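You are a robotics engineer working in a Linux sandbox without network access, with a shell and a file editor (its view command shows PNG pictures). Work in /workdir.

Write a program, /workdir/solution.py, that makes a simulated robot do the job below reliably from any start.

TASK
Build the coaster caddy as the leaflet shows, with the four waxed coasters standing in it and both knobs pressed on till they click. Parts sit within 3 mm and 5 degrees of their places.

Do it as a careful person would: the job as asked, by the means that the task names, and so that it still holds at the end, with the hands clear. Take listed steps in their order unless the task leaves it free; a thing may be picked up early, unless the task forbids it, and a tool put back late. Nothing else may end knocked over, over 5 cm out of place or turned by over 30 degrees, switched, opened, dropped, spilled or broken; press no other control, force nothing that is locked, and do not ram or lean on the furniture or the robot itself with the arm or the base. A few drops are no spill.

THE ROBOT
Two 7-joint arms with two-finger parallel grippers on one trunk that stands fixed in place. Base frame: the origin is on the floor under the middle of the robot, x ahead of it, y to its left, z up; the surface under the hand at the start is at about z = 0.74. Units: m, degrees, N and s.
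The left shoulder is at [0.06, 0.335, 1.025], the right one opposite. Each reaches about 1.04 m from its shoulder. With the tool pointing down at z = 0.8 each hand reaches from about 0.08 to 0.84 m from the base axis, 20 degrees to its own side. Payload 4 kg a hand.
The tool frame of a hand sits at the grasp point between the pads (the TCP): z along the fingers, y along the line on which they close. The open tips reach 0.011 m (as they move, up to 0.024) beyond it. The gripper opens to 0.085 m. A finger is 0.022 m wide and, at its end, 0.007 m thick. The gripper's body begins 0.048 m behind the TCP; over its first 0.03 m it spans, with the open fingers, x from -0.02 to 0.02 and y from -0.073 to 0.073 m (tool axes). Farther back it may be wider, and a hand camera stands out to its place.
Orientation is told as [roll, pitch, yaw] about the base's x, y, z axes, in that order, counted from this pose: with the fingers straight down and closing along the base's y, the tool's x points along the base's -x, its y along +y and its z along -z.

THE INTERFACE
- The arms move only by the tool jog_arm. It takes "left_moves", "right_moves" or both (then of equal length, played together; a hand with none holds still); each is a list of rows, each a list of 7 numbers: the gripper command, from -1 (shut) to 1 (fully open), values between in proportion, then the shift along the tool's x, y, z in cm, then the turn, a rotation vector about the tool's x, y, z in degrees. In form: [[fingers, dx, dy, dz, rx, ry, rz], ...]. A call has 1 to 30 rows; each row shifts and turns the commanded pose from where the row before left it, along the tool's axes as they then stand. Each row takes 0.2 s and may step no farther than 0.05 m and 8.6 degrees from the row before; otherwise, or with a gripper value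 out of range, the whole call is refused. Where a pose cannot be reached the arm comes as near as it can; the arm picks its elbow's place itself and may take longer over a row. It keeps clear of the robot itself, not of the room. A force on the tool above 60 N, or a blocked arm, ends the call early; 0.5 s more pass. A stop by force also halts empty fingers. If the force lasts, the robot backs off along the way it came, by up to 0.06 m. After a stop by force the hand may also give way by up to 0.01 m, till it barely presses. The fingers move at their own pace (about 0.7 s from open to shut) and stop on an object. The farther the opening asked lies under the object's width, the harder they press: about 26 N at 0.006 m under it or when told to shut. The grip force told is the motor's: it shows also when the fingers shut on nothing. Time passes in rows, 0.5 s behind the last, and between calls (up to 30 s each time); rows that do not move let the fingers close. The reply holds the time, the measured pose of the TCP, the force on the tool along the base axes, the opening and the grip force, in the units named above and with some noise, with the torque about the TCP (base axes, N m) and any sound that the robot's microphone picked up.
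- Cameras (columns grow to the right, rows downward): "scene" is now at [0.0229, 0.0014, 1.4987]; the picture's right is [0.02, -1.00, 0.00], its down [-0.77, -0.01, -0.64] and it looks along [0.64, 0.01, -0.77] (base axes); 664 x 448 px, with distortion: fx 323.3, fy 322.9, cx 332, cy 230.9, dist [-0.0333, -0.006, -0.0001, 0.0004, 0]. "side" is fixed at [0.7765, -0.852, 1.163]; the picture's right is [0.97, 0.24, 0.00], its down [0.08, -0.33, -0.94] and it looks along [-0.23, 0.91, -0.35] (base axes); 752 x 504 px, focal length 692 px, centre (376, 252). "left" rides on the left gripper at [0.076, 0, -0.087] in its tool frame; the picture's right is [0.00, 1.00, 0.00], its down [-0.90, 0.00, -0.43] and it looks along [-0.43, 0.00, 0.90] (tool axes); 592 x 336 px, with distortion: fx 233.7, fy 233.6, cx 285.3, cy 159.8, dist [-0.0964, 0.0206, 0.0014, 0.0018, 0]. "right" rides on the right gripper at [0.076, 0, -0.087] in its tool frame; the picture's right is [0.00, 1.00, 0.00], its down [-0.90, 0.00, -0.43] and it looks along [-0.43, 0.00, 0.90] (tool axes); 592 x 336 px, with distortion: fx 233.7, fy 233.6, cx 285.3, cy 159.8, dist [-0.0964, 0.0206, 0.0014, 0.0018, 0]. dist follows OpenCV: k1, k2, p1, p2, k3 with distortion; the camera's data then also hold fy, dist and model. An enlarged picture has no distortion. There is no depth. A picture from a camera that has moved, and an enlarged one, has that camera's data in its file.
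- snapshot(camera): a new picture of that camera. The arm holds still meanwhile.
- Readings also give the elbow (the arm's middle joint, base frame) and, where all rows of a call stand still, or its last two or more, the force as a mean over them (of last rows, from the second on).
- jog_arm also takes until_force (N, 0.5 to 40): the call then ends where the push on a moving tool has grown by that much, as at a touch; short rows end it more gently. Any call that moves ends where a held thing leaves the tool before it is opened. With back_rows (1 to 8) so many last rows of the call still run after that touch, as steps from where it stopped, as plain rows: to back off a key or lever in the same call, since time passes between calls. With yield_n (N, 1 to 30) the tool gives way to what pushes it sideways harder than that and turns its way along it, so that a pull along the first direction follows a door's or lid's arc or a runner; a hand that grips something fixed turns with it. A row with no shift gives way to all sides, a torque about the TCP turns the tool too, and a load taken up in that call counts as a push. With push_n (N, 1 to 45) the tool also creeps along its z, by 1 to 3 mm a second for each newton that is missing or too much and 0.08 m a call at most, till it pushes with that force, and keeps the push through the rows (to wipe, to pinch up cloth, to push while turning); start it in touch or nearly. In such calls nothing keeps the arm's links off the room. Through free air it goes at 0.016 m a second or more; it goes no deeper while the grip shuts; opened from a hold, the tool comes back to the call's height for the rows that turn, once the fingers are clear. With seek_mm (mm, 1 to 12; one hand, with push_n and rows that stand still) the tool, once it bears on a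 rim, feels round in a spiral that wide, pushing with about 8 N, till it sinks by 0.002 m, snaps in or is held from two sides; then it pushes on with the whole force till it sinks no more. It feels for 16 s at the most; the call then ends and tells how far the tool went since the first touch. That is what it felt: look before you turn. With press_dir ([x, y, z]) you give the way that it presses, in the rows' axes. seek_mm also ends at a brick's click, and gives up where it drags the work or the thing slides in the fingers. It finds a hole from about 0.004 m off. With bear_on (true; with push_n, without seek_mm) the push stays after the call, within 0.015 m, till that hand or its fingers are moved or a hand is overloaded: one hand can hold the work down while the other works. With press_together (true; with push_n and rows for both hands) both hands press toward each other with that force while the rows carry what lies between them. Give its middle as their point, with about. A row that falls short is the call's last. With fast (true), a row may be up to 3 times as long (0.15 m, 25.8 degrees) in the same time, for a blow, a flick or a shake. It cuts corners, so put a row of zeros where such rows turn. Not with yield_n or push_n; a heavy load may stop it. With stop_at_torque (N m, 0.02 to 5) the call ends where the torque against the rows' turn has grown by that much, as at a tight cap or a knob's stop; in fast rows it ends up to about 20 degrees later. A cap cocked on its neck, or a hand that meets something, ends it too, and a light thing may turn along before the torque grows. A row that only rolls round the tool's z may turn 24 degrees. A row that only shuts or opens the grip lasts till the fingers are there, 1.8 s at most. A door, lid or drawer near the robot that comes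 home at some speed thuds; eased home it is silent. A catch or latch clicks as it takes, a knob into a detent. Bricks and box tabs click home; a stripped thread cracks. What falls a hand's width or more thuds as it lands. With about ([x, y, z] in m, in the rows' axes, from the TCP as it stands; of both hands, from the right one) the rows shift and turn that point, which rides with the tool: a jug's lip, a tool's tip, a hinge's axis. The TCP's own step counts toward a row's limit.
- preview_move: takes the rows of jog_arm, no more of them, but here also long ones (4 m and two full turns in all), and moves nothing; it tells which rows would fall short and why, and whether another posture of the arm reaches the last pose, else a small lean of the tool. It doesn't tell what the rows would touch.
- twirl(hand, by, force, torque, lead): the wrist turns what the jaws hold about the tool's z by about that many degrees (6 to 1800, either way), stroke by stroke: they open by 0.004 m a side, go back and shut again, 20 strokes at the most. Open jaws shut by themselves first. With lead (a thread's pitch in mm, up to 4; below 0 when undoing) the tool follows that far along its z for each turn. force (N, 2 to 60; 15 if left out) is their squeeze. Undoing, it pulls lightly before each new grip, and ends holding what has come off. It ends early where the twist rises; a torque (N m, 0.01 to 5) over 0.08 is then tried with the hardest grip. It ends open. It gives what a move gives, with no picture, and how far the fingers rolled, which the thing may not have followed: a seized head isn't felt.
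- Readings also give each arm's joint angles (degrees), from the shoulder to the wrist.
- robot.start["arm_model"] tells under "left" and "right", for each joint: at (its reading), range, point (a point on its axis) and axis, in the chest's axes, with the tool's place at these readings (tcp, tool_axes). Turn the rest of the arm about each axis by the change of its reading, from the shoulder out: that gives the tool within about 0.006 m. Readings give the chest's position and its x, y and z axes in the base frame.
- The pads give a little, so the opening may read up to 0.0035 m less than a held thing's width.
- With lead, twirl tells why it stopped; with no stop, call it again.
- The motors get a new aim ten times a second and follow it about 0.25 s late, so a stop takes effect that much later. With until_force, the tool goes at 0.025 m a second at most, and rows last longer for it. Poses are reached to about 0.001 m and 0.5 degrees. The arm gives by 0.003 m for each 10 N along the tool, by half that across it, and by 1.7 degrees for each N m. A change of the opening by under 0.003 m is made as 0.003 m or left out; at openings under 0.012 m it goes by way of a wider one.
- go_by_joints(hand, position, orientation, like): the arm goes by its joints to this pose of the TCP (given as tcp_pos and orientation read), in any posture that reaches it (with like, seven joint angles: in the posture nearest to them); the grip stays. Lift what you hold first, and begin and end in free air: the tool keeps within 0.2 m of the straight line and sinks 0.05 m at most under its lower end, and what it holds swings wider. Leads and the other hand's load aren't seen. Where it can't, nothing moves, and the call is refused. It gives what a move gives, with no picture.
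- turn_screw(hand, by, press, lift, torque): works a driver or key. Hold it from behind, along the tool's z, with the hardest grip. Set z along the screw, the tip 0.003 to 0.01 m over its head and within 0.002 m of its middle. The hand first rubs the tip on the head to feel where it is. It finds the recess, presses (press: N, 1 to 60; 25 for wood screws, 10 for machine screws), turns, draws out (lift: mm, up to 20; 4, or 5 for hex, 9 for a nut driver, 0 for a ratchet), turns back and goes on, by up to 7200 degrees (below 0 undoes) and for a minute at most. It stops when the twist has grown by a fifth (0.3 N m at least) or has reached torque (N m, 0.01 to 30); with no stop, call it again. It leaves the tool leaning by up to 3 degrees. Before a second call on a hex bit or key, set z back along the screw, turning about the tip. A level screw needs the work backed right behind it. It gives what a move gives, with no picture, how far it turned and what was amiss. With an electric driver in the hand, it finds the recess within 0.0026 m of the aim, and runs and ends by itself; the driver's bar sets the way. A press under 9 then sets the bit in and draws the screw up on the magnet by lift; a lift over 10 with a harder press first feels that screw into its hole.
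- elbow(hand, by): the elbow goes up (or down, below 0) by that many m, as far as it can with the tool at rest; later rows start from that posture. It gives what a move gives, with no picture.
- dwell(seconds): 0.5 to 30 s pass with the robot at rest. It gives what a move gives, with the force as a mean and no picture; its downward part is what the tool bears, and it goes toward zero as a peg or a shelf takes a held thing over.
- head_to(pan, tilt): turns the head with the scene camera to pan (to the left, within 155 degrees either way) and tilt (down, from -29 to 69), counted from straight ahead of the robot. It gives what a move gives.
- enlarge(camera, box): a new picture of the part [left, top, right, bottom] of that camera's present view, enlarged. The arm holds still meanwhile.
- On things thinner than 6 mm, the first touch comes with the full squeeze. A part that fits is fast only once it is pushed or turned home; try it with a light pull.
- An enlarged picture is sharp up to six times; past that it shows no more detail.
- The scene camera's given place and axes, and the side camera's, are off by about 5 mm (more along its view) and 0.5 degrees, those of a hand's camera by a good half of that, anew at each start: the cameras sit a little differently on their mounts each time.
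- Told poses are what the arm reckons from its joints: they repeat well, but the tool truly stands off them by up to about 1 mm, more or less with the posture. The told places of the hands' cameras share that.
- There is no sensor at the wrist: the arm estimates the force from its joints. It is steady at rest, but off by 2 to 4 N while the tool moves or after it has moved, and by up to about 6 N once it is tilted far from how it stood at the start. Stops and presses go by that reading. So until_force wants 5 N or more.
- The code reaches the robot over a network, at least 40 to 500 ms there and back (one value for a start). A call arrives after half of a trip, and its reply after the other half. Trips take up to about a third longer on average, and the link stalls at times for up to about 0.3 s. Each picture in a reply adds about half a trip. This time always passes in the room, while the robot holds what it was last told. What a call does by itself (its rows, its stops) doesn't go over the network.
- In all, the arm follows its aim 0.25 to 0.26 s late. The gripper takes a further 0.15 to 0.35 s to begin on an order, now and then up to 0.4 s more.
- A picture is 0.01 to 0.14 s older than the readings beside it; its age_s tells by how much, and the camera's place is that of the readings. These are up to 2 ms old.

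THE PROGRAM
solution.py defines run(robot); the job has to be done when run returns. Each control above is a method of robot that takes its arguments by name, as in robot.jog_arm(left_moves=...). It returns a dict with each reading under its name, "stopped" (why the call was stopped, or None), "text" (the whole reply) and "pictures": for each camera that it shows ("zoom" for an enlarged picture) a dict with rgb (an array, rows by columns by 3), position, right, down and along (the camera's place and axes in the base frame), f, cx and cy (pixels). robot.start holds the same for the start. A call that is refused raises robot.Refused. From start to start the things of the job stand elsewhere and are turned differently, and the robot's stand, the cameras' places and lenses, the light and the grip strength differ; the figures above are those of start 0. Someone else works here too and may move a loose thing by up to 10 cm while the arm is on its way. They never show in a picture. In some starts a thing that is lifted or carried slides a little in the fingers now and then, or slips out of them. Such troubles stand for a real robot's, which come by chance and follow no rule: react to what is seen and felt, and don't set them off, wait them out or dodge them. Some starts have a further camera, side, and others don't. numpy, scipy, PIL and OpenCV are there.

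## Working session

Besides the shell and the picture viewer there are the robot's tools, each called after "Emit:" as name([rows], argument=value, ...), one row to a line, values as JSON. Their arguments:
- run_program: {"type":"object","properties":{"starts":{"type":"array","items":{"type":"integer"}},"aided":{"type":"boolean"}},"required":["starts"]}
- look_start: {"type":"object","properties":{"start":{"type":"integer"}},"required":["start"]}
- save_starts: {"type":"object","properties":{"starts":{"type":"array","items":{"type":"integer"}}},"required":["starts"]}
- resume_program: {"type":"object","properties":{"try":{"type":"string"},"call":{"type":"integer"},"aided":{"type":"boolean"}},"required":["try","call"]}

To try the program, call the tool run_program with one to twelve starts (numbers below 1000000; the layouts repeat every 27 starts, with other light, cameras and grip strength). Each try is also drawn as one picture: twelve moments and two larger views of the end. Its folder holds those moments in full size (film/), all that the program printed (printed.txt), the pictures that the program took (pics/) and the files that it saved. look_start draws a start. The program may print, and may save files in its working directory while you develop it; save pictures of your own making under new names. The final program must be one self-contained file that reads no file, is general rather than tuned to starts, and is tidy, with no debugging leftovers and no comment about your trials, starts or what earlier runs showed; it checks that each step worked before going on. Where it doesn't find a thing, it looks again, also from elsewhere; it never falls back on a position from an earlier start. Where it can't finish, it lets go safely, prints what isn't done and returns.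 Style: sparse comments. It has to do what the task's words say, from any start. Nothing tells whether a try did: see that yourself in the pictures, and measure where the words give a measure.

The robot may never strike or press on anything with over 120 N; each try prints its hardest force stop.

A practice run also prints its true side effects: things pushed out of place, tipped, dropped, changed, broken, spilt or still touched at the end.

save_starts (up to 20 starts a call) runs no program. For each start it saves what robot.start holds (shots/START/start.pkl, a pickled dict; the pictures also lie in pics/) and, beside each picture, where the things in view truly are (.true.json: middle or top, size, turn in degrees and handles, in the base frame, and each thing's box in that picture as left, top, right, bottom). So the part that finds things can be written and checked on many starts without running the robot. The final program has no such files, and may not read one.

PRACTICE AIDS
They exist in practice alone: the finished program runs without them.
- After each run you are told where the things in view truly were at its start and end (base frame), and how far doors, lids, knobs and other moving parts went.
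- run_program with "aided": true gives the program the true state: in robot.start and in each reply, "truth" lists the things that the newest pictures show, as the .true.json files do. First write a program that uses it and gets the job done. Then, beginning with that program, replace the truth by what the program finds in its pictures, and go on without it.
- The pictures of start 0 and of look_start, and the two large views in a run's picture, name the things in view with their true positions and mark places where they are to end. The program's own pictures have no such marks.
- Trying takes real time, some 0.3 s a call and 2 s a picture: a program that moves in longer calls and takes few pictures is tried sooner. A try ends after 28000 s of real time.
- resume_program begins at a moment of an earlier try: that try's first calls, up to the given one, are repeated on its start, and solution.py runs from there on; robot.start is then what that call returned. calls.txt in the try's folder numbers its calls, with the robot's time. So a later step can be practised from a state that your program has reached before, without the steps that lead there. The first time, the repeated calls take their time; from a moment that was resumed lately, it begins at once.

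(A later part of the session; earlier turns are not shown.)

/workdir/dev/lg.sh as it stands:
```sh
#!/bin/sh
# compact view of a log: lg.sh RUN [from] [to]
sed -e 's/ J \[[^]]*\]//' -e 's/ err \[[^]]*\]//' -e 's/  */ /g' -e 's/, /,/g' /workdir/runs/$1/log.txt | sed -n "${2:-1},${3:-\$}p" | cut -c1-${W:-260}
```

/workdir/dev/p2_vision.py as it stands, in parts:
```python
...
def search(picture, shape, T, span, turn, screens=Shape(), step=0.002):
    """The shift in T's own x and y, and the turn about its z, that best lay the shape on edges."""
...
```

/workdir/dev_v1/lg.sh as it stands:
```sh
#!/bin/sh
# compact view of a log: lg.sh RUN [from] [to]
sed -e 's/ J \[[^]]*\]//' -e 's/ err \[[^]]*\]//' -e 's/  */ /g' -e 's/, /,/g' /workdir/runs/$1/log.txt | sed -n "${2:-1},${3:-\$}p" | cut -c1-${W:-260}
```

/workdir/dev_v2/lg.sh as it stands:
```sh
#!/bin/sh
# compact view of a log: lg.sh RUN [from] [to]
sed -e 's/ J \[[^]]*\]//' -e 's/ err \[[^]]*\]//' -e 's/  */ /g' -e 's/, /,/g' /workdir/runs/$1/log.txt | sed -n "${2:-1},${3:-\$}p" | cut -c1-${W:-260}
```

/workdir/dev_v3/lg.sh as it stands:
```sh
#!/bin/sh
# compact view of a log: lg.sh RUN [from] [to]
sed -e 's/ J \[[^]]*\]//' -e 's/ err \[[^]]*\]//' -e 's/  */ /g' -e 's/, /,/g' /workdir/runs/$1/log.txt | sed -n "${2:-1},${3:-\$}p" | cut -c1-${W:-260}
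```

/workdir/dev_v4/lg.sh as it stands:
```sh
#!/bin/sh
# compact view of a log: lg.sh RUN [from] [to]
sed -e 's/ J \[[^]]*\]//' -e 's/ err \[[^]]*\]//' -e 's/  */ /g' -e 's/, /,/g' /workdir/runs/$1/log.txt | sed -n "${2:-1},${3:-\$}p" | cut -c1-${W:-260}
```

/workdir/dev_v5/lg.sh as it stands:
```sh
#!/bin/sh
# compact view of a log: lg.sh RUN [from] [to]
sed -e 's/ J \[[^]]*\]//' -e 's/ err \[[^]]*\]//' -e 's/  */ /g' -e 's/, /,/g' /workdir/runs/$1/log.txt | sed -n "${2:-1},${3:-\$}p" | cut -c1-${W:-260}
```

```bash
cd /workdir; W=190 dev/lg.sh 037_start18 1 200 | grep -vE "fit check|preview every|snapshot" | head -95; grep -E "PLAN|TROUBLE|LOCATED|truth" runs/037_start18/log.txt | cut -c1-200
```

```text
 3 STATE at call 169
 5 PLAN coaster Roll left cost 0.72 part (314.0 15.3 747.6 | [-74.2 0.1 -75.7]) grip (-0.0 -16.8 58.8 | [-82.8 0. 180. ]) rock 0 seat False 0.0
 6 #172 t312 l 1 [0.1299,0.7499,1.0804] [0.0,0.1,129.8] F [0.3,-1.2,-0.6] w 0.0853 
 11 #173 t318 l 26 [0.3551,0.0267,0.8812] [-8.5,-0.1,104.2] F [0.7,0.6,2.9] w 0.0853 
 15 #176 t322 l 4 [0.353,0.0238,0.8795] [-8.5,-0.2,104.2] F [-1.3,0.3,2.6] w 0.0792 
 19 #177 t327 l 20 {'until_force': 10} [0.3675,0.0281,0.7827] [-8.4,-0.2,104.2] F [0.3,-0.4,2.2] w 0.0792 
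 20 #178 t328 l 3 [0.3639,0.0269,0.7812] [-8.5,-0.2,104.2] F [-0.9,-0.4,2.3] w 0.0792 
 21 #179 t330 l 5 [0.3641,0.0272,0.777] [-8.4,-0.1,104.2] F [0.1,0.1,3.2] w 0.0795 
 23 #180 t331 l 2 [0.364,0.0268,0.7789] [-8.2,0.1,104.3] F [0.0,1.2,5.8] w 0.0748 
 25 #181 t333 l 6 [0.3488,0.0226,0.7906] [-23.5,0.4,104.6] F [3.2,0.9,3.7] w 0.0745 
 26 #182 t334 l 5 [0.3301,0.0183,0.7983] [-38.9,0.1,104.5] F [1.1,-0.1,8.3] w 0.0748 
 28 #183 t336 l 5 [0.314,0.0145,0.802] [-53.9,0.1,104.3] F [1.1,0.9,7.6] w 0.0748 
 30 #184 t338 l 4 [0.3007,0.0113,0.8021] [-66.3,0.0,104.5] F [2.4,2.1,8.8] w 0.0745 
 31 #185 t339 l 1 [0.2948,0.01,0.8041] [-66.5,-0.1,104.5] F [0.1,2.2,1.4] w 0.0737 STOP stopped in row 1 (left hand): the held thing left the tool; the commanded pose is now the measured one
 33 #186 t340 l 1 [0.2865,0.0077,0.8048] [-66.0,0.0,104.5] F [1.9,3.0,5.4] w 0.0745 
 34 #187 t341 l 1 [0.2808,0.0058,0.8052] [-65.9,0.1,104.6] F [0.6,3.7,7.7] w 0.0745 
 35 #188 t342 l 1 [0.2721,0.0034,0.8052] [-66.1,0.1,104.5] F [1.3,1.0,7.4] w 0.0745 
 37 #189 t344 l 2 [0.2721,0.0035,0.8058] [-66.2,0.0,104.5] F [1.2,0.8,-0.5] w 0.0847 
 38 #190 t346 l 11 [0.2631,0.0013,0.8164] [-65.5,-0.1,104.4] F [0.7,2.2,-0.4] w 0.0847 left hand out of reach,approached as far as the arm can: row 5 (row 5: the arm would meet the robot's b
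 38 TROUBLE the left hand was stopped: the pose is out of reach
 39 #191 t347 l 1 [0.259,-0.027,0.8447] [-65.4,-0.1,104.4] F [0.9,1.5,-2.3] w 0.0847 
 41 #192 t348 l 5 [0.2583,-0.0268,0.9349] [-65.4,-0.1,104.3] F [-0.1,-0.6,-2.2] w 0.0847 
 43 #193 t352 l 13 [0.4707,0.2198,1.1406] [0.3,0.4,150.0] F [-0.7,-0.2,2.2] w 0.0847 
 44 NOTE home left [14.1,15.3,-1.2,71.3,0.5,93.3,14.9] None (470.2 220.4 1139.7 | [-179.8 0. -30.1])
 44 #196 t355 l 1 [0.4702,0.2203,1.1398] [-0.2,0.0,149.9] F [-0.7,0.1,0.6] w 0.0847 
 47 #197 t360 l 19 [0.129,0.7488,1.0828] [0.3,-0.1,130.2] F [-0.2,-0.7,1.2] w 0.0847 
 49 #200 t361 r 1 [0.1273,-0.7491,1.0803] [-0.1,-0.2,-130.2] F [-1.4,0.4,1.3] w 0.0853 
 53 #201 t367 r 26 [0.3956,0.0402,0.8991] [0.3,-30.5,-160.9] F [-2.3,1.7,2.1] w 0.0853 
 58 #206 t369 r 1 [0.3952,0.0402,0.8991] [0.1,-30.3,-160.8] F [-1.5,1.5,2.0] w 0.0853 
 61 #207 t375 r 23 [0.2606,0.0303,0.8943] [0.0,-30.1,-10.9] F [0.5,-0.1,0.2] w 0.0853 
 65 #212 t377 r 1 [0.2608,0.0302,0.8944] [0.0,-30.0,-11.0] F [0.6,-0.2,0.0] w 0.0853 
 69 #213 t383 r 27 [0.3289,-0.0265,0.909] [-19.7,-3.9,169.5] F [-0.1,1.1,1.9] w 0.0853 
 71 #214 t386 r 9 [0.3519,-0.0478,0.895] [-0.1,-29.9,109.0] F [-1.4,0.9,0.1] w 0.0853 
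 75 #219 t388 r 1 [0.3517,-0.0477,0.8951] [-0.3,-29.8,109.3] F [-1.4,0.9,0.2] w 0.0853 
 78 #220 t394 r 27 [0.3077,0.0788,0.8997] [3.1,-27.6,-78.0] F [0.3,-0.6,2.7] w 0.0853 
 79 #221 t395 r 1 [0.3061,0.0844,0.8952] [0.1,-30.1,-70.7] F [0.1,0.3,2.0] w 0.0853 
 87 locate score 0.38 match 0.62 n 572 (300.2 11.3 835.3 | [179.9 -0. 104.7])
 87 LOCATED coaster True loose [('(300.3 11.4 740.0 | [ 0. 0. -75.3])',array([300.3,11.4,787.5]))] fitted 4
 87 truth [([0.435,0.199,0.792],0.0,90),([0.435,0.153,0.792],0.0,90),([0.435,0.107,0.792],0.0,90),([0.3,0.011,0.787],-166.0,90),([0.65,-0.045,0.873],-90.0,0)]
 87 STATE at call 223
 96 PLAN coaster Grip right cost 2.05 part (300.3 11.4 740.0 | [ 0. 0. -75.3]) grip (-43.2 0.0 102.6 | [ 0. -20. 0.]) rock 0 seat (-39.0 0.0 -14.0 | [ 0. 0. 90.]) 2
 97 #226 t407 r 1 [0.306,0.0842,0.8977] [0.1,-30.0,-70.8] F [0.5,-0.5,1.3] w 0.0853 
 98 #227 t408 r 2 [0.2888,0.0538,0.9026] [0.2,-20.1,-75.3] F [0.6,0.2,0.6] w 0.0853 
 102 #230 t411 r 4 [0.2902,0.0522,0.9021] [0.0,-20.2,-75.9] F [0.8,0.0,0.1] w 0.0313 
 104 #231 t414 r 12 {'until_force': 10} [0.2899,0.0522,0.8423] [-0.1,-20.2,-75.8] F [-0.1,-0.9,0.7] w 0.0313 
 105 #232 t416 r 2 [0.2903,0.0522,0.8423] [0.0,-19.9,-75.9] F [0.1,-0.8,0.9] w 0.0151 
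 114 #235 t424 r 27 [0.3733,-0.1255,0.9056] [2.3,-25.0,175.9] F [-0.8,2.4,1.1] w 0.0148 
 117 #236 t427 r 11 [0.4802,-0.1825,0.9128] [2.2,-25.0,175.9] F [-2.4,1.0,1.3] w 0.0148 
 118 #237 t429 r 7 {'until_force': 9} [0.4995,-0.2029,0.9136] [2.2,-25.0,175.9] F [-1.3,0.4,1.7] w 0.0148 
 121 held [ 1 ] weight 3.16
 121 fit sight sup 1.00 m 0.82 n 87 chg [ 0. -0.07 -0. 0.08 -0. -0.03] (499.5 -202.7 914.0 | [177.9 25. -4.1])
 121 HELD true-believed [-1.3 0.1 -0.2] tilt 92
 122 #240 t432 r 6 {'until_force': 7} [0.4983,-0.2034,0.9023] [2.2,-25.0,175.9] F [-1.6,0.6,0.5] w 0.0148 
 122 at [-0.22 0.18] h 58.3
 126 #241 t436 r 17 {'until_force': 7} [0.4966,-0.2033,0.8643] [2.2,-25.0,175.9] F [-1.6,1.6,2.7] w 0.0148 
 126 at [-0.22 0.18] h 20.3
 128 #242 t438 r 9 {'until_force': 7} [0.4962,-0.203,0.8577] [2.2,-25.0,175.9] F [-1.8,1.4,2.7] w 0.0148 
 128 at [ 0.65 -0.1 ] h 13.7
 132 #243 t441 r 18 {'until_force': 7} [0.4971,-0.2036,0.8573] [2.1,-22.5,175.8] F [-2.0,1.4,2.5] w 0.0148 STOP stopped in row 10 (right hand): F
 132 at [-1.5 0.23] h 11.1
 135 #244 t443 r 18 {'until_force': 7} [0.4979,-0.203,0.857] [2.2,-20.3,175.9] F [-0.6,1.3,1.3] w 0.0148 STOP stopped in row 9 (right hand): F
 135 at [-6.37 -0.09] h 9.1
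 137 #245 t445 r 16 {'until_force': 7} [0.4967,-0.2029,0.8582] [2.3,-19.3,175.9] F [-1.1,1.2,2.0] w 0.0148 STOP stopped in row 7 (right hand): F
 137 at [-6.9 0.09] h 9.5
 140 #246 t448 r 16 {'until_force': 7} [0.497,-0.203,0.8568] [2.1,-17.0,176.0] F [-1.4,1.4,1.3] w 0.0148 STOP stopped in row 8 (right hand): F
 140 at [-11.68 -0.09] h 6.5
 140 at [-11.68 -0.09] h 6.5
 144 #247 t451 r 16 [0.5009,-0.203,0.9163] [2.0,-17.2,176.1] F [-1.4,1.9,0.7] w 0.0148 
 145 #248 t452 r 2 [0.4988,-0.1935,0.9183] [2.1,-17.3,176.1] F [-1.1,0.8,1.4] w 0.0148 
 148 #249 t454 r 4 {'until_force': 9} [0.4982,-0.2028,0.9133] [2.3,-25.0,175.6] F [-2.3,1.6,1.5] w 0.0148 
 150 SLIDE [ 0 ] weight 3.16
 150 TROUBLE the coaster slid in the fingers
 150 HELD true-believed [2.8 0.7 5.9] tilt 92
 156 #253 t463 r 27 [0.2976,-0.1978,0.9217] [2.3,-24.9,175.7] F [-1.4,1.9,1.8] w 0.0148 
 160 #254 t467 r 16 [0.3189,-0.3592,0.9148] [0.2,-19.8,149.9] F [-1.5,2.0,1.3] w 0.0148 
 166 #255 t473 r 27 {'until_force': 12} [0.3197,-0.359,0.863] [0.2,-19.8,150.1] F [-0.4,0.9,1.6] w 0.0148 
 169 #256 t476 r 16 {'until_force': 12} [0.3201,-0.3588,0.8423] [0.2,-19.8,150.1] F [-0.8,1.3,3.6] w 0.0148 STOP stopped in row 14 (right hand): F
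 170 #257 t478 r 2 [0.3202,-0.3588,0.8423] [0.2,-19.9,150.1] F [-1.0,1.0,2.5] w 0.02 
 172 #258 t480 r 9 [0.32,-0.3589,0.9119] [0.1,-19.8,150.1] F [-1.2,1.9,2.6] w 0.02 
 172 STATE at call 258
 174 PLAN coaster Grip right cost 2.25 part (281.2 -337.3 740.0 | [ 0. 0. 150.4]) grip (-45.0 0.0 100.8 | [ 0. -30. 0.]) rock 0 seat (-39.0 0.0 -14.0 | [ 0. 0. 90.]) 2
 175 #261 t482 r 1 [0.32,-0.3589,0.9122] [0.2,-19.9,150.1] F [-1.1,1.9,2.6] w 0.02 
 176 #262 t484 r 2 [0.3214,-0.3602,0.9044] [0.0,-30.0,150.5] F [-1.5,1.9,2.1] w 0.0847 
 179 #265 t487 r 4 [0.3236,-0.3614,0.9051] [0.0,-30.0,150.0] F [-1.7,1.7,2.0] w 0.0307 
 180 #266 t491 r 13 {'until_force': 10} [0.3233,-0.3612,0.8401] [0.0,-30.1,149.9] F [-2.0,2.4,1.2] w 0.0307 
 181 #267 t492 r 2 [0.3233,-0.3613,0.8403] [0.1,-30.1,149.9] F [-2.0,2.4,1.1] w 0.0151 
 190 #270 t500 r 27 [0.4454,-0.1808,1.0433] [2.4,-35.1,176.1] F [-1.3,2.1,1.1] w 0.0148 
 191 #271 t501 r 6 [0.4551,-0.1814,1.0565] [2.4,-35.0,176.1] F [-2.4,2.5,1.6] w 0.0148 right hand out of reach,approached as far as the arm can: row 2 (row 2: joint 6 at its end (1 is at the
 191 TROUBLE the right hand was stopped: the pose is out of reach
 198 #273 t506 r 16 [0.3202,-0.2686,0.8867] [-0.2,-30.1,150.3] F [0.0,3.1,1.6] w 0.0148 
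 202 #274 t512 r 27 {'until_force': 6} [0.3213,-0.269,0.8404] [-0.2,-30.1,150.4] F [-1.9,2.7,2.4] w 0.0148 STOP stopped in row 26 (right hand): F
 203 #275 t514 r 2 [0.3213,-0.269,0.8404] [-0.2,-30.1,150.4] F [-1.8,2.9,1.8] w 0.02 
 204 #276 t516 r 9 [0.3207,-0.2688,0.9102] [-0.2,-30.0,150.4] F [-2.2,2.6,1.2] w 0.02 
 204 STATE at call 276
 208 #278 t519 r 1 [0.3206,-0.2687,0.919] [-0.2,-30.0,150.4] F [-2.4,3.3,1.6] w 0.02 
   5 PLAN coaster Roll left cost 0.72 part (314.0 15.3 747.6 | [-74.2   0.1 -75.7]) grip (-0.0 -16.8 58.8 | [-82.8   0.  180. ]) rock 0 seat False 0.0
  38 TROUBLE the left hand was stopped: the pose is out of reach
  87 LOCATED coaster True loose [('(300.3 11.4 740.0 | [  0.    0.  -75.3])', array([300.3,  11.4, 787.5]))] fitted 4
  87       truth [([0.435, 0.199, 0.792], 0.0, 90), ([0.435, 0.153, 0.792], 0.0, 90), ([0.435, 0.107, 0.792], 0.0, 90), ([0.3, 0.011, 0.787], -166.0, 90), ([0.65, -0.045, 0.873], -90.0, 0)]
  96 PLAN coaster Grip right cost 2.05 part (300.3 11.4 740.0 | [  0.    0.  -75.3]) grip (-43.2 0.0 102.6 | [  0. -20.   0.]) rock 0 seat (-39.0 0.0 -14.0 | [ 0.  0. 90.]) 2
 150 TROUBLE the coaster slid in the fingers
 174 PLAN coaster Grip right cost 2.25 part (281.2 -337.3 740.0 | [  0.    0.  150.4]) grip (-45.0 0.0 100.8 | [  0. -30.   0.]) rock 0 seat (-39.0 0.0 -14.0 | [ 0.  0. 90.]) 2
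 191 TROUBLE the right hand was stopped: the pose is out of reach
 212 PLAN coaster Grip left cost 2.35 part (280.6 -247.3 740.0 | [  0.    0.  150.4]) grip (43.2 -0.0 102.6 | [  0. -20. 180.]) rock 0 seat (-39.0 0.0 -14.0 | [ 0.  0. 90.]) 2
 263 PLAN coaster Grip left cost 4.47 part (434.5 105.4 745.0 | [0.  0.  0.2]) grip (43.2 -0.0 102.6 | [  0. -20. 180.]) rock 0 seat (-13.0 0.0 -14.0 | [ 0.  0. 90.]) 2
 368 PLAN coaster Grip left cost 4.48 part (434.3 151.4 745.0 | [0.  0.  0.2]) grip (43.2 -0.0 102.6 | [  0. -20. 180.]) rock 0 seat (13.0 0.0 -14.0 | [ 0.  0. 90.]) 2
 424 PLAN coaster Grip left cost 4.46 part (434.2 197.4 745.0 | [0.  0.  0.2]) grip (43.2 -0.0 102.6 | [  0. -20. 180.]) rock 0 seat (39.0 0.0 -14.0 | [ 0.  0. 90.]) 2
 504 PLAN handle bar Grip left cost 0.87 part (297.2 -123.6 740.0 | [ 0.   0.  96.8]) grip (0.0 0.0 26.5 | [0. 0. 0.]) rock 0 seat (0.0 0.0 132.0 | [0. 0. 0.]) 0
 582 PLAN knob Grip right cost 1.85 part (554.9 -332.9 740.0 | [ 0.  0. -0.]) grip (0.0 0.0 28.0 | [  0.   0. -60.]) rock 0 seat (-66.0 0.0 144.0 | [  0.   0. -60.]) 0
 634 PLAN knob Grip left cost 2.54 part (302.8 -303.7 740.0 | [ 0.  0. -0.]) grip (0.0 0.0 28.0 | [  0.   0. -30.]) rock 0 seat (66.0 0.0 144.0 | [  0.   0. -60.]) 0
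```

```bash
cd /workdir; n=$(grep -n "263 PLAN" runs/037_start18/log.txt | cut -d: -f1); m=$(grep -n "368 PLAN" runs/037_start18/log.txt | cut -d: -f1); W=170 dev/lg.sh 037_start18 $n $m | grep -vE "preview every|snapshot|check_part|check_holders" | head -90
```

```text
 263 PLAN coaster Grip left cost 4.47 part (434.5 105.4 745.0 | [0. 0. 0.2]) grip (43.2 -0.0 102.6 | [ 0. -20. 180.]) rock 0 seat (-13.0 0.0 -14.0 | [ 0. 0. 90.]) 2
 264 #307 t576 l 2 [0.4172,-0.1987,0.9488] [-2.1,-20.1,-1.9] F [0.9,1.2,1.3] w 0.0499 
 269 #308 t582 l 27 [0.478,0.1049,0.9072] [0.0,-20.2,-179.8] F [-0.9,-0.1,1.3] w 0.0847 
 271 fit check_base sup 0.85 m 0.70 n 337 chg [-0.63 1.1 -0.24 0.03 -0.01 0.11] (458.1 -165.8 759.8 | [ 0. -0. 0.1])
 273 #311 t585 l 4 [0.4785,0.1064,0.9073] [-0.1,-20.2,180.0] F [-1.0,-0.8,1.1] w 0.0307 
 276 #312 t588 l 12 {'until_force': 10} [0.4782,0.1063,0.8464] [0.0,-19.8,180.0] F [-1.4,-0.3,2.0] w 0.0307 
 277 #313 t590 l 2 [0.4782,0.1064,0.8468] [0.0,-19.8,180.0] F [-1.5,-0.2,2.2] w 0.0148 
 287 #316 t598 l 27 [0.2891,-0.0892,0.8713] [-1.8,-23.4,52.7] F [2.2,1.3,-0.3] w 0.0148 
 293 #317 t603 l 20 [0.3956,-0.1629,0.9168] [-2.0,-24.9,-1.5] F [-1.3,1.1,0.2] w 0.0148 
 295 #318 t604 l 4 {'until_force': 9} [0.4047,-0.1739,0.9133] [-2.0,-24.9,-1.5] F [1.6,1.5,0.6] w 0.0148 
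 297 held [ 1 ] weight 3.14
 297 fit sight sup 0.98 m 0.74 n 86 chg [-0. 0.03 0. -0. 0. 0.15] (404.6 -173.8 913.5 | [-178.1 24.9 178.3])
 297 fit check_base sup 0.93 m 0.73 n 716 chg [ 0.28 -0.93 -0.74 -0.06 0.08 -0.11] (458.4 -166.7 759.3 | [-0.1 0.1 -0.1])
 297 HELD true-believed [-0.3 -0.4 -0.3] tilt 92
 299 #321 t607 l 6 {'until_force': 7} [0.4053,-0.1755,0.9015] [-2.0,-24.9,-1.5] F [-1.3,1.2,0.9] w 0.0148 
 299 at [-0.21 1.03] h 58.0
 304 #322 t612 l 18 {'until_force': 7} [0.4065,-0.1767,0.8638] [-2.0,-24.9,-1.5] F [2.7,0.2,1.2] w 0.0148 
 304 at [0.25 2.18] h 20.3
 306 #323 t614 l 9 {'until_force': 7} [0.4073,-0.176,0.8604] [-2.0,-24.9,-1.5] F [-0.1,0.4,6.1] w 0.0148 
 306 at [-0.52 1.45] h 16.9
 309 #324 t616 l 8 {'until_force': 7} [0.407,-0.1757,0.8604] [-2.0,-24.9,-1.5] F [-0.6,1.4,4.6] w 0.0148 
 309 at [-0.21 1.16] h 16.9
 312 #325 t618 l 8 {'until_force': 7} [0.4073,-0.1749,0.8572] [-2.0,-24.9,-1.5] F [1.3,0.4,0.9] w 0.0148 
 312 at [-0.88 0.35] h 13.7
 315 #326 t621 l 18 {'until_force': 7} [0.4044,-0.1759,0.8602] [-2.3,-24.2,-1.2] F [1.3,5.0,8.2] w 0.0148 STOP stopped in row 8 (left hand): F
 315 at [3.55 1.79] h 16.1
 319 #327 t623 l 8 {'until_force': 7} [0.405,-0.1757,0.8605] [-2.5,-23.0,-1.7] F [-0.6,0.3,1.3] w 0.0148 STOP stopped in row 8 (left hand): F
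 319 at [5.06 2.42] h 15.4
 321 #328 t625 l 8 {'until_force': 7} [0.4077,-0.175,0.8596] [-2.5,-23.0,-1.7] F [-1.4,-0.1,4.0] w 0.0148 
 321 at [2.39 1.61] h 14.5
 324 #329 t628 l 18 {'until_force': 7} [0.4076,-0.1751,0.8604] [-2.6,-23.0,-1.5] F [0.4,1.1,0.9] w 0.0148 STOP stopped in row 8 (left hand): F
 324 at [2.47 1.74] h 15.3
 327 #330 t630 l 7 {'until_force': 7} [0.4076,-0.1752,0.8604] [-2.7,-23.0,-1.5] F [-0.6,0.1,1.7] w 0.0148 
 327 at [2.47 2.03] h 15.3
 331 #331 t632 l 19 {'until_force': 7} [0.4087,-0.1754,0.8603] [-2.5,-21.2,-1.4] F [-0.4,1.1,0.3] w 0.0148 STOP stopped in row 11 (left hand): F
 331 at [4.03 1.76] h 13.7
 333 #332 t634 l 5 {'until_force': 7} [0.4088,-0.1755,0.8602] [-2.5,-21.3,-1.4] F [0.7,0.9,3.3] w 0.0148 
 333 at [3.72 1.85] h 13.7
 336 #333 t636 l 18 {'until_force': 7} [0.409,-0.1761,0.8606] [-2.5,-20.1,-1.1] F [-0.4,1.7,1.0] w 0.0148 STOP stopped in row 9 (left hand): F
 336 at [4.77 2.24] h 13.1
 337 #334 t638 l 5 {'until_force': 7} [0.4089,-0.1764,0.8609] [-2.4,-20.1,-1.1] F [0.2,-0.2,-0.5] w 0.0148 
 337 at [5.3 2.36] h 13.4
 342 #335 t641 l 21 {'until_force': 7} [0.4085,-0.1739,0.8558] [-2.1,-22.8,-1.6] F [1.4,-1.1,1.2] w 0.0148 STOP stopped in row 13 (left hand): F
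 342 at [-1.51 -0.37] h 10.5
 345 #336 t643 l 18 {'until_force': 7} [0.4062,-0.174,0.8546] [-2.1,-22.7,-1.3] F [-0.2,0.3,0.3] w 0.0148 STOP stopped in row 7 (left hand): F
 345 at [ 1.07 -0.44] h 9.2
 349 #337 t646 l 17 {'until_force': 7} [0.4103,-0.176,0.8558] [-2.1,-21.6,-1.3] F [-2.2,-1.0,0.6] w 0.0151 STOP stopped in row 10 (left hand): F
 349 at [-1.21 1.43] h 9.5
 353 #338 t649 l 19 {'until_force': 7} [0.4129,-0.1757,0.8577] [-2.1,-19.9,-1.3] F [-2.7,1.4,0.1] w 0.0151 STOP stopped in row 13 (left hand): F
 353 at [-0.86 1.08] h 10.0
 358 #339 t654 l 19 {'until_force': 7} [0.4143,-0.1748,0.8478] [-2.1,-17.7,-1.4] F [0.0,-0.4,3.0] w 0.0151 STOP stopped in row 18 (left hand): F
 358 at [2.35 0.26] h -1.5
 360 #340 t655 l 2 [0.4142,-0.1747,0.8477] [-2.1,-17.7,-1.4] F [0.1,-0.5,2.3] w 0.02 
 362 #341 t657 l 9 [0.4173,-0.1726,0.9173] [-2.1,-17.7,-1.4] F [-0.5,0.9,-1.4] w 0.02 
 363 #342 t659 l 2 [0.4174,-0.1727,0.9176] [-2.1,-17.7,-1.4] F [1.1,0.4,-1.4] w 0.0499 
 365 fit check_base sup 0.90 m 0.71 n 746 chg [-1.35 0.9 -0.57 -0.17 0.09 0.19] (457.0 -165.8 759.4 | [-0.2 0.1 0.2])
 365 fit sits_right sup 0.90 m 0.79 n 77 chg [ 0.04 -0.19 -0.38 0.23 -0.24 -0.22] (456.5 -178.6 745.6 | [ 0.2 -0.2 177.7])
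 365 fit sits_right sup 1.00 m 0.87 n 8 chg [ 0.01 -0. -0.01 0. -0.01 0. ] (456.5 -178.6 745.6 | [ 0.2 -0.2 177.7])
 365 true caddy base [ 0.8 0.1 -10. ] yaw -180.0 tilt 0
 365 true waxed coaster [-12.2 -0.4 33. ] yaw 90.0 tilt 90
 365 true waxed coaster [-38.2 -1.3 33. ] yaw 0.0 tilt 90
 365 true caddy end piece [66.8 0.4 71. ] yaw -180.0 tilt 0
 365 true caddy rail [-0.2 55.1 27. ] yaw -180.0 tilt 0
 365 true caddy end piece [-65.2 -0.3 71. ] yaw -180.0 tilt 0
 365 true caddy rail [ 0.8 -56. 27. ] yaw -180.0 tilt 0
 365 STATE at call 344
 368 PLAN coaster Grip left cost 4.48 part (434.3 151.4 745.0 | [0. 0. 0.2]) grip (43.2 -0.0 102.6 | [ 0. -20. 180.]) rock 0 seat (13.0 0.0 -14.0 | [ 0. 0. 90.]) 2
```

```bash
cd /workdir; cat > tmp/s1.py <<'E'
import re,sys,glob
for pat in sys.argv[1:]:
  for f in sorted(glob.glob(f'/workdir/runs/{pat}_start*/log.txt')):
    out=[];cur=None
    for l in open(f):
        if ' PLAN ' in l:
            if cur and cur['ats']: out.append(cur)
            m=re.search(r'PLAN coaster (?:Grip )?(\w+) .*grip \((\S+) .*\| \[\s*\S+\s+(\S+)\s+(\S+)\]\).* (\S+)$',l)
            cur=dict(k=m.group(1)[0]+m.group(2)[:3]+' t'+m.group(5),ats=[]) if m else None
        elif cur is not None and re.match(r'\s*\d+\s+at \[',l):
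            m=re.search(r'at \[\s*(\S+)\s+(\S+)\s*\] h (\S+)',l); cur['ats'].append(tuple(map(float,m.groups())))
    if cur and cur['ats']: out.append(cur)
    print(f.split('/')[3][4:].ljust(8),' | '.join('%s %4.1f>%4.1f n%d'%(c['k'],c['ats'][min(1,len(c['ats'])-1)][1],c['ats'][-1][1],len(c['ats'])) for c in out))
E
python3 tmp/s1.py 026 028
```

```text
start11  r-43 t2  0.8> 2.3 n6 | r-43 t2  2.7> 1.8 n14 | r-45 t2  0.7> 1.8 n4 | l-43 t2  0.6>-0.1 n4
start13  
start14  r-43 t2  0.6> 1.6 n4 | r-43 t2  2.2> 2.1 n32 | r-43 t2  2.7> 1.9 n11 | l-43 t2  0.5>-1.3 n8
start15  r43. t2  0.6> 1.3 n4 | r43. t2  1.8> 2.4 n5 | r43. t2  3.4> 1.6 n14 | r-43 t2  0.6> 0.4 n5
start16  r-43 t2  0.6> 0.7 n4 | l-43 t2  0.7> 0.1 n4 | l-43 t2  0.9>-0.4 n4 | l-43 t2 -0.3> 0.2 n4
start17  
start19  l43. t-2 -0.6>-0.5 n5 | l43. t-2 -1.3>-1.3 n4 | l43. t-2 -1.9>-1.4 n6 | l43. t-2 -1.9>-0.5 n9
start2   l-43 t2  0.8> 1.0 n4 | l-43 t2  1.2> 0.2 n5 | l-43 t2  0.4> 0.5 n4 | l-45 t2  0.5> 0.3 n4
start58  r-43 t2  0.9> 0.8 n4 | r-43 t2  1.4> 1.6 n5 | r-43 t2  2.7> 2.5 n11 | l-43 t2  0.3>-0.6 n4
start62  r43. t2  0.6> 0.5 n4 | r43. t2  0.6> 0.9 n4 | l-43 t2  0.3>-0.3 n4 | l-43 t2 -0.1>-1.1 n4
start65  r-43 t2  0.8> 0.8 n4 | r-43 t2  2.0>-0.1 n13 | r-45 t2  0.1> 0.8 n5 | l-43 t2  0.9> 0.1 n4
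start8   l-43 t2  1.1> 1.1 n5 | l-40 t2  0.7>-0.3 n4 | l-43 t2  1.4> 0.9 n4 | l-43 t2  0.6> 0.0 n5
start14  r-43 t2  0.8> 1.7 n4 | r-43 t2  2.4> 1.8 n12 | r-43 t2  1.8> 1.6 n17 | l-43 t2  0.3>-0.5 n12
start17  l43. t2  0.7> 0.2 n4 | l-43 t2  0.4>-0.3 n4 | l-43 t2  0.6> 1.3 n5 | l-40 t2  0.5> 0.5 n4
start18  r-43 t2 -0.1> 0.4 n4 | r-43 t2  0.7> 1.4 n4 | r-43 t2  2.1> 1.1 n7 | r-43 t2  1.6> 0.9 n6
start2   l-43 t2  0.8> 0.2 n5 | l-43 t2  0.5> 1.0 n4 | l-43 t2  1.9> 0.6 n7 | l-45 t2  0.1>-0.1 n10
start20  
start21  
start22  l-43 t2  1.0> 0.1 n4 | r-43 t2  0.8> 0.7 n4 | r-45 t2  0.9> 0.1 n4 | r-43 t2  1.2> 0.0 n7
start23  r-43 t-2 -1.4> 0.3 n69 | r43. t2  0.7> 1.3 n69 | l-43 t2  0.2> 0.1 n5 | l43. t2  1.0> 0.5 n4 | l43. t2  0.7>-0.0 n5 | l43. t2  0.0> 0.1 n4
start24  r-43 t2  0.4> 1.6 n4 | r-43 t2  2.2> 1.4 n10 | r-43 t2  2.4> 1.8 n6 | r-43 t2  2.2> 1.0 n10 | l-43 t2 -1.6> 0.8 n23 | l-45 t2  0.6>-0.4 n11
start25  r-43 t2  0.2> 1.0 n4 | r-43 t2  2.2> 1.9 n5 | r-43 t2  2.9> 1.4 n33 | r-43 t2  2.1> 1.3 n5
start26  r-43 t2  0.4> 0.7 n4 | r-43 t2  1.0> 1.6 n4 | r-43 t2  1.9> 2.1 n7 | r-40 t2 -0.0> 1.3 n7
start40  r-43 t2  0.7> 1.3 n5 | r-43 t2  1.9> 2.2 n6 | r-43 t2  3.0> 1.3 n33 | r-43 t2  2.0> 1.2 n19
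```

```bash
cd /workdir; cat > tmp/s2.py <<'E'
import re,sys,glob
for pat in sys.argv[1:]:
  for f in sorted(glob.glob(f'/workdir/runs/{pat}_start*/log.txt')):
    out=[];cur=None;seen=set()
    for l in open(f):
        if ' PLAN ' in l:
            m=re.search(r'PLAN coaster (?:Grip )?(\w+) .*grip \((\S+) .*\| \[\s*\S+\s+(\S+)\s+(\S+)\]\).*seat \((\S+) .* (\S+)\]\) (\S+)$',l)
            cur=dict(k=m.group(1)[0]+m.group(2)[:3]+' s'+m.group(5)+' '+m.group(6)+' t'+m.group(7),ats=[]) if m else None
            if cur and cur['k'][:4] not in seen: out.append(cur); seen.add(cur['k'][:4])
        elif cur is not None and re.match(r'\s*\d+\s+at \[',l):
            m=re.search(r'at \[\s*(\S+)\s+(\S+)\s*\] h (\S+)',l); cur['ats'].append(tuple(map(float,m.groups())))
        elif cur is not None and 'HELD' in l: cur['held']=l.split('believed')[1].strip()
    for c in out: print(f.split('/')[3][4:].ljust(8),c['k'].ljust(22),' '.join('%4.1f,%4.1f@%-3.0f'%a for a in c['ats'][:5]),'n',len(c['ats']),c.get('held'))
E
python3 tmp/s2.py 028 026 | head -40
```

```text
start14  r-43 s39.0 -90. t2     -0.7, 0.4@58  -0.2, 0.8@20   0.0, 0.2@14  -0.2, 1.7@1   n 4 [-0.   0.3 -0.3] tilt 92
start14  l-43 s-39.0 -90. t2    -0.3, 0.1@58   0.7, 0.3@21   0.3, 0.2@14  -1.2,-0.6@12  -2.4, 0.5@13  n 12 [-2.2 -0.2 -0.4] tilt 92
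start17  l43. s39.0 -90. t2      0.0,-0.4@59   0.2, 0.7@21   0.4, 0.2@15   0.8, 0.2@-0  n 4 [1.1 0.7 0.4] tilt 92
start17  l-43 s13.0 -90. t2      0.1, 0.0@58  -0.0, 0.4@20   0.2, 1.0@14  -1.6,-0.3@0   n 4 [ 0.7 -0.5 -0.1] tilt 92
start17  l-40 s-39.0 -90. t2     0.1, 0.8@57  -0.3, 0.5@20   0.9, 0.6@14   0.0, 0.5@-0  n 4 [ 1.3 -0.4  0.5] tilt 92
start18  r-43 s39.0 -90. t2      0.7, 0.3@59   0.3,-0.1@20   0.7, 0.0@14   0.1, 0.4@0   n 4 [ 0.2  0.4 -0.5] tilt 92
start2   l-43 s39.0 -90. t2     -0.1,-0.3@58  -0.1, 0.8@21   0.4, 0.1@14  -2.9, 0.4@10  -5.3, 0.2@-2  n 5 [-2.8 -0.1  0. ] tilt 92
start2   l-45 s-39.0 -90. t2     0.3,-0.3@58  -0.4, 0.1@20  -0.1, 0.0@14  -0.9,-0.3@11  -2.2,-0.1@12  n 10 [-1.8  0.1  0.4] tilt 92
start22  l-43 s39.0 -90. t2      0.3, 0.9@59   0.2, 1.0@20   0.2, 0.4@14  -0.0, 0.1@0   n 4 [ 0.2 -0.3 -0.3] tilt 92
start22  r-43 s13.0 -90. t2      0.4, 0.1@59   0.4, 0.8@21  -0.1, 0.6@14   0.0, 0.7@0   n 4 [ 0.6 -0.9 -0.1] tilt 91
start22  r-45 s-13.0 -90. t2     0.6,-0.5@58  -0.8, 0.9@21   0.7,-0.1@14  -0.6, 0.1@0   n 4 [ 0.8 -0.8  0.3] tilt 92
start23  r-43 s-39.0 -90. t-2    0.0, 0.2@58   0.2,-1.4@20  -0.2, 0.0@18  -0.0,-1.4@18  -0.2, 0.3@18  n 69 [ 1.5 -0.1  0.2] tilt 88
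start23  r43. s-39.0 90. t2      0.1, 0.2@58  -0.2, 0.7@20   0.0, 0.3@18   0.1, 0.1@18  -0.2,-0.2@18  n 69 [-3.1  2.6 -0. ] tilt 92
start23  l-43 s-39.0 90. t2     -0.8,-1.1@60   0.6, 0.2@22  -1.0, 0.4@16   0.3, 0.3@15  -0.3, 0.1@0   n 5 [-0.8  0.3  0.2] tilt 92
start23  l43. s-13.0 90. t2     -0.4, 0.2@59  -0.1, 1.0@21   0.2, 0.5@14  -0.8, 0.5@0   n 4 [-0.6  0.2  0.3] tilt 92
start24  r-43 s39.0 -90. t2     -0.1, 0.5@58  -0.4, 0.4@21   0.3, 0.2@14  -0.3, 1.6@-0  n 4 [0.1 0.4 0.7] tilt 92
start24  l-43 s-39.0 -90. t2     0.5, 0.5@60  -0.4,-1.6@24   1.0, 0.7@24   0.6, 0.2@24  -0.2,-0.3@24  n 23 [ 7.3 -0.1 12. ] tilt 92
start24  l-45 s-39.0 -90. t2    -0.2,-0.5@58  -0.3, 0.6@20  -0.0,-0.0@14  -1.6,-0.7@12  -1.9,-0.0@13  n 11 [-0.8  0.5 -0.2] tilt 92
start25  r-43 s39.0 -90. t2      0.6, 0.3@59   0.1, 0.2@20   0.2, 0.2@14   0.4, 1.0@0   n 4 [-1.6 -0.1  0.4] tilt 92
start26  r-43 s39.0 -90. t2      0.9,-0.2@59   0.3, 0.4@21   0.4, 0.5@14  -0.0, 0.7@1   n 4 [-0.7  1.5 -0.2] tilt 92
start26  r-40 s-39.0 -90. t2     0.1,-0.3@58  -0.4,-0.0@20   0.9, 0.8@14  -2.6, 0.8@11  -3.5, 1.2@11  n 7 [-1.4  1.6  0. ] tilt 93
start40  r-43 s39.0 -90. t2     -0.5,-0.1@58   0.1, 0.7@20   1.0, 1.3@17  -0.4, 0.2@14   0.5, 1.3@0   n 5 [-1.  -0.3 -0.2] tilt 92
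start11  r-43 s39.0 -90. t2      0.5,-0.6@59  -0.3, 0.8@21   0.8, 1.3@20   0.1,-0.0@21   1.2, 0.2@14  n 6 [ 1.6 -0.9 -0.5] tilt 92
start11  r-45 s-13.0 -90. t2    -0.5, 1.0@59  -1.0, 0.7@21  -0.3, 0.5@14   0.2, 1.8@0   n 4 [ 1.3 -0.7  0. ] tilt 92
start11  l-43 s-39.0 -90. t2     n 0 [-3.5 -0.1 -2.9] tilt 92
start14  r-43 s39.0 -90. t2      0.1, 0.2@58   0.2, 0.6@21   0.6, 0.5@14   0.5, 1.6@0   n 4 [-0.  -0.2  0.2] tilt 92
start14  l-43 s-39.0 -90. t2     0.9, 0.4@60   0.6, 0.5@22   0.3, 0.6@16   0.5, 0.5@15  -2.6,-0.9@13  n 8 [-2.5 -0.2 -0.6] tilt 91
start15  r43. s39.0 -90. t2     -0.2,-0.7@58  -0.1, 0.6@20  -0.3,-0.1@14  -0.2, 1.3@0   n 4 [-0.3  0.8 -0.4] tilt 92
start15  r-43 s-39.0 -90. t2    -0.8,-0.2@58  -0.6, 0.6@20   0.8, 0.1@14  -2.5, 0.9@10  -8.3, 0.4@6   n 5 [-0.5 -0.5  0. ] tilt 92
start16  r-43 s39.0 -90. t2      1.1, 0.5@58   0.7, 0.6@20   1.1,-0.1@13   0.3, 0.7@0   n 4 [-0.5  0.  -0.1] tilt 92
start16  l-43 s13.0 -90. t2      0.4,-0.9@59  -0.1, 0.7@22   0.2, 0.3@15   0.7, 0.1@-0  n 4 [-1.   0.4 -0.2] tilt 92
start17  l43. s39.0 -90. t2      n 0 None
start19  l43. s39.0 90. t-2      0.0,-0.6@59  -0.4,-0.6@22  -0.1,-1.6@18  -2.8, 0.9@11   1.1,-0.5@0   n 5 [-0.1  0.5  0. ] tilt 88
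start2   l-43 s39.0 -90. t2      0.7,-0.0@59   0.3, 0.8@21   0.2, 0.1@14   0.3, 1.0@0   n 4 [-2.6 -0.5 -0.6] tilt 92
start2   l-45 s-39.0 -90. t2     n 0 None
start58  r-43 s39.0 -90. t2      n 0 [-0.5 -0.2 -1.3] tilt 92
start58  l-43 s-39.0 -90. t2    -0.6,-0.1@58  -0.2, 0.3@20  -0.0, 0.0@14  -0.1,-0.6@0   n 4 [ 0.6 -0.6 -0.1] tilt 92
start62  r43. s39.0 -90. t2      1.0,-0.7@59   0.0, 0.6@20   0.6, 0.4@15   0.8, 0.5@0   n 4 [ 0.7 -0.1  0.3] tilt 92
start62  l-43 s-13.0 -90. t2    -0.7,-0.2@58  -0.1, 0.3@20  -0.4, 0.3@14  -0.0,-0.3@0   n 4 [-2.3  0.   0. ] tilt 92
start65  r-43 s39.0 -90. t2     -0.2, 0.2@59   0.0, 0.8@22   0.1, 0.0@15   0.5, 0.8@0   n 4 [-0.1 -0.7 -0.6] tilt 92
```

```bash
cd /workdir; cat > solution.py <<'E'
import numpy as np
def run(robot):
    def go(rows, **k):
        r = robot.jog_arm(right_moves=rows, **k)
        return np.array(r["right_tcp_pos"]) * 1000, np.array(r["right_orientation"])
    p, o = go([[1, 0, 0, 0, 0, 0, 0]] * 2)
    for name, row, k in [("y .004", [1, 0, .004, 0, 0, 0, 0], {}), ("y .004", [1, 0, .004, 0, 0, 0, 0], {}),
                         ("y .014", [1, 0, .014, 0, 0, 0, 0], {}), ("y .014", [1, 0, .014, 0, 0, 0, 0], {}),
                         ("y .004 z .12", [1, 0, .004, .12, 0, 0, 0], {}), ("y .004 z -.12", [1, 0, .004, -.12, 0, 0, 0], {}),
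                         ("y .004 z .12 uf", [1, 0, .004, .12, 0, 0, 0], dict(until_force=7)), ("y .004 z -.12 uf", [1, 0, .004, -.12, 0, 0, 0], dict(until_force=7)),
                         ("y .014 z .4 uf", [1, 0, .014, .4, 0, 0, 0], dict(until_force=7)), ("y .014 z -.4 uf", [1, 0, .014, -.4, 0, 0, 0], dict(until_force=7)),
                         ("r .04", [1, 0, 0, 0, .04, 0, 0], {}), ("r .04", [1, 0, 0, 0, .04, 0, 0], {}), ("r -.14", [1, 0, 0, 0, -.14, 0, 0], {})]:
        q, u = go([row] * 30, **k)
        print(name, np.round(q - p, 1), np.round(u - o, 1)); p, o = q, u
E
```

```text
(no output)
```

Emit:
run_program(starts=[0], aided=true)

```text
start 0: the program ran to its end; ended at 87 s after 14 calls; force stops 0; side effects: none; picture: runs/038_start0/film.png
truly, at the start (base frame, m): caddy base middle [0.67, 0.028, 0.75], turned -44.0 degrees; waxed coaster middle [0.45, 0.236, 0.792], turned 45.0 degrees; waxed coaster middle [0.482, 0.204, 0.792], turned 45.0 degrees; waxed coaster middle [0.515, 0.171, 0.792], turned 45.0 degrees; waxed coaster middle [0.547, 0.139, 0.792], turned 45.0 degrees; caddy end piece middle [0.783, -0.098, 0.83], turned -45.0 degrees; caddy rail middle [0.433, 0.063, 0.751], turned -12.0 degrees; caddy end piece middle [0.829, -0.143, 0.83], turned -45.0 degrees; caddy rail middle [0.594, -0.054, 0.751], turned 137.0 degrees; caddy handle bar middle [0.668, -0.19, 0.746], turned -43.0 degrees; caddy knob middle [0.85, -0.244, 0.751], turned 105.0 degrees; caddy knob middle [0.533, -0.119, 0.751], turned 132.0 degrees
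truly, at the end (base frame, m): caddy base middle [0.67, 0.028, 0.75], turned -44.0 degrees; waxed coaster middle [0.45, 0.236, 0.792], turned 45.0 degrees; waxed coaster middle [0.482, 0.204, 0.792], turned 45.0 degrees; waxed coaster middle [0.515, 0.171, 0.792], turned 45.0 degrees; waxed coaster middle [0.547, 0.139, 0.792], turned 45.0 degrees; caddy end piece middle [0.783, -0.098, 0.83], turned -45.0 degrees; caddy rail middle [0.433, 0.063, 0.751], turned -12.0 degrees; caddy end piece middle [0.829, -0.143, 0.83], turned -45.0 degrees; caddy rail middle [0.594, -0.054, 0.751], turned 137.0 degrees; caddy handle bar middle [0.668, -0.19, 0.746], turned -43.0 degrees; caddy knob middle [0.85, -0.244, 0.751], turned 105.0 degrees; caddy knob middle [0.533, -0.119, 0.751], turned 132.0 degrees
y .004 [0. 0. 0.] [0. 0. 0.]
y .004 [0. 0. 0.] [0. 0. 0.]
y .014 [-0.1  2.9  0. ] [0.  0.1 0. ]
y .014 [0.2 3.  0.1] [0. 0. 0.]
y .004 z .12 [ -0.1   0.2 -36.2] [0. 0. 0.]
y .004 z -.12 [-0.1 -0.1 36.1] [ 0.  -0.1  0. ]
y .004 z .12 uf [  0.3   0.  -36.4] [0.  0.1 0. ]
y .004 z -.12 uf [-0.5  0.  36.2] [ 0.  -0.1  0. ]
y .014 z .4 uf [   0.4    2.5 -120.2] [0.  0.1 0. ]
y .014 z -.4 uf [-1.000e-01  3.800e+00  1.213e+02] [ 0.1 -0.1  0. ]
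r .04 [ 0.1 -0.3 -0.4] [-1.1  0.  -0.1]
r .04 [-0.2 -0.3 -0.5] [-1.5  0.   0.1]
r -.14 [-0.2  0.5  0.3] [4. 0. 0.]
```

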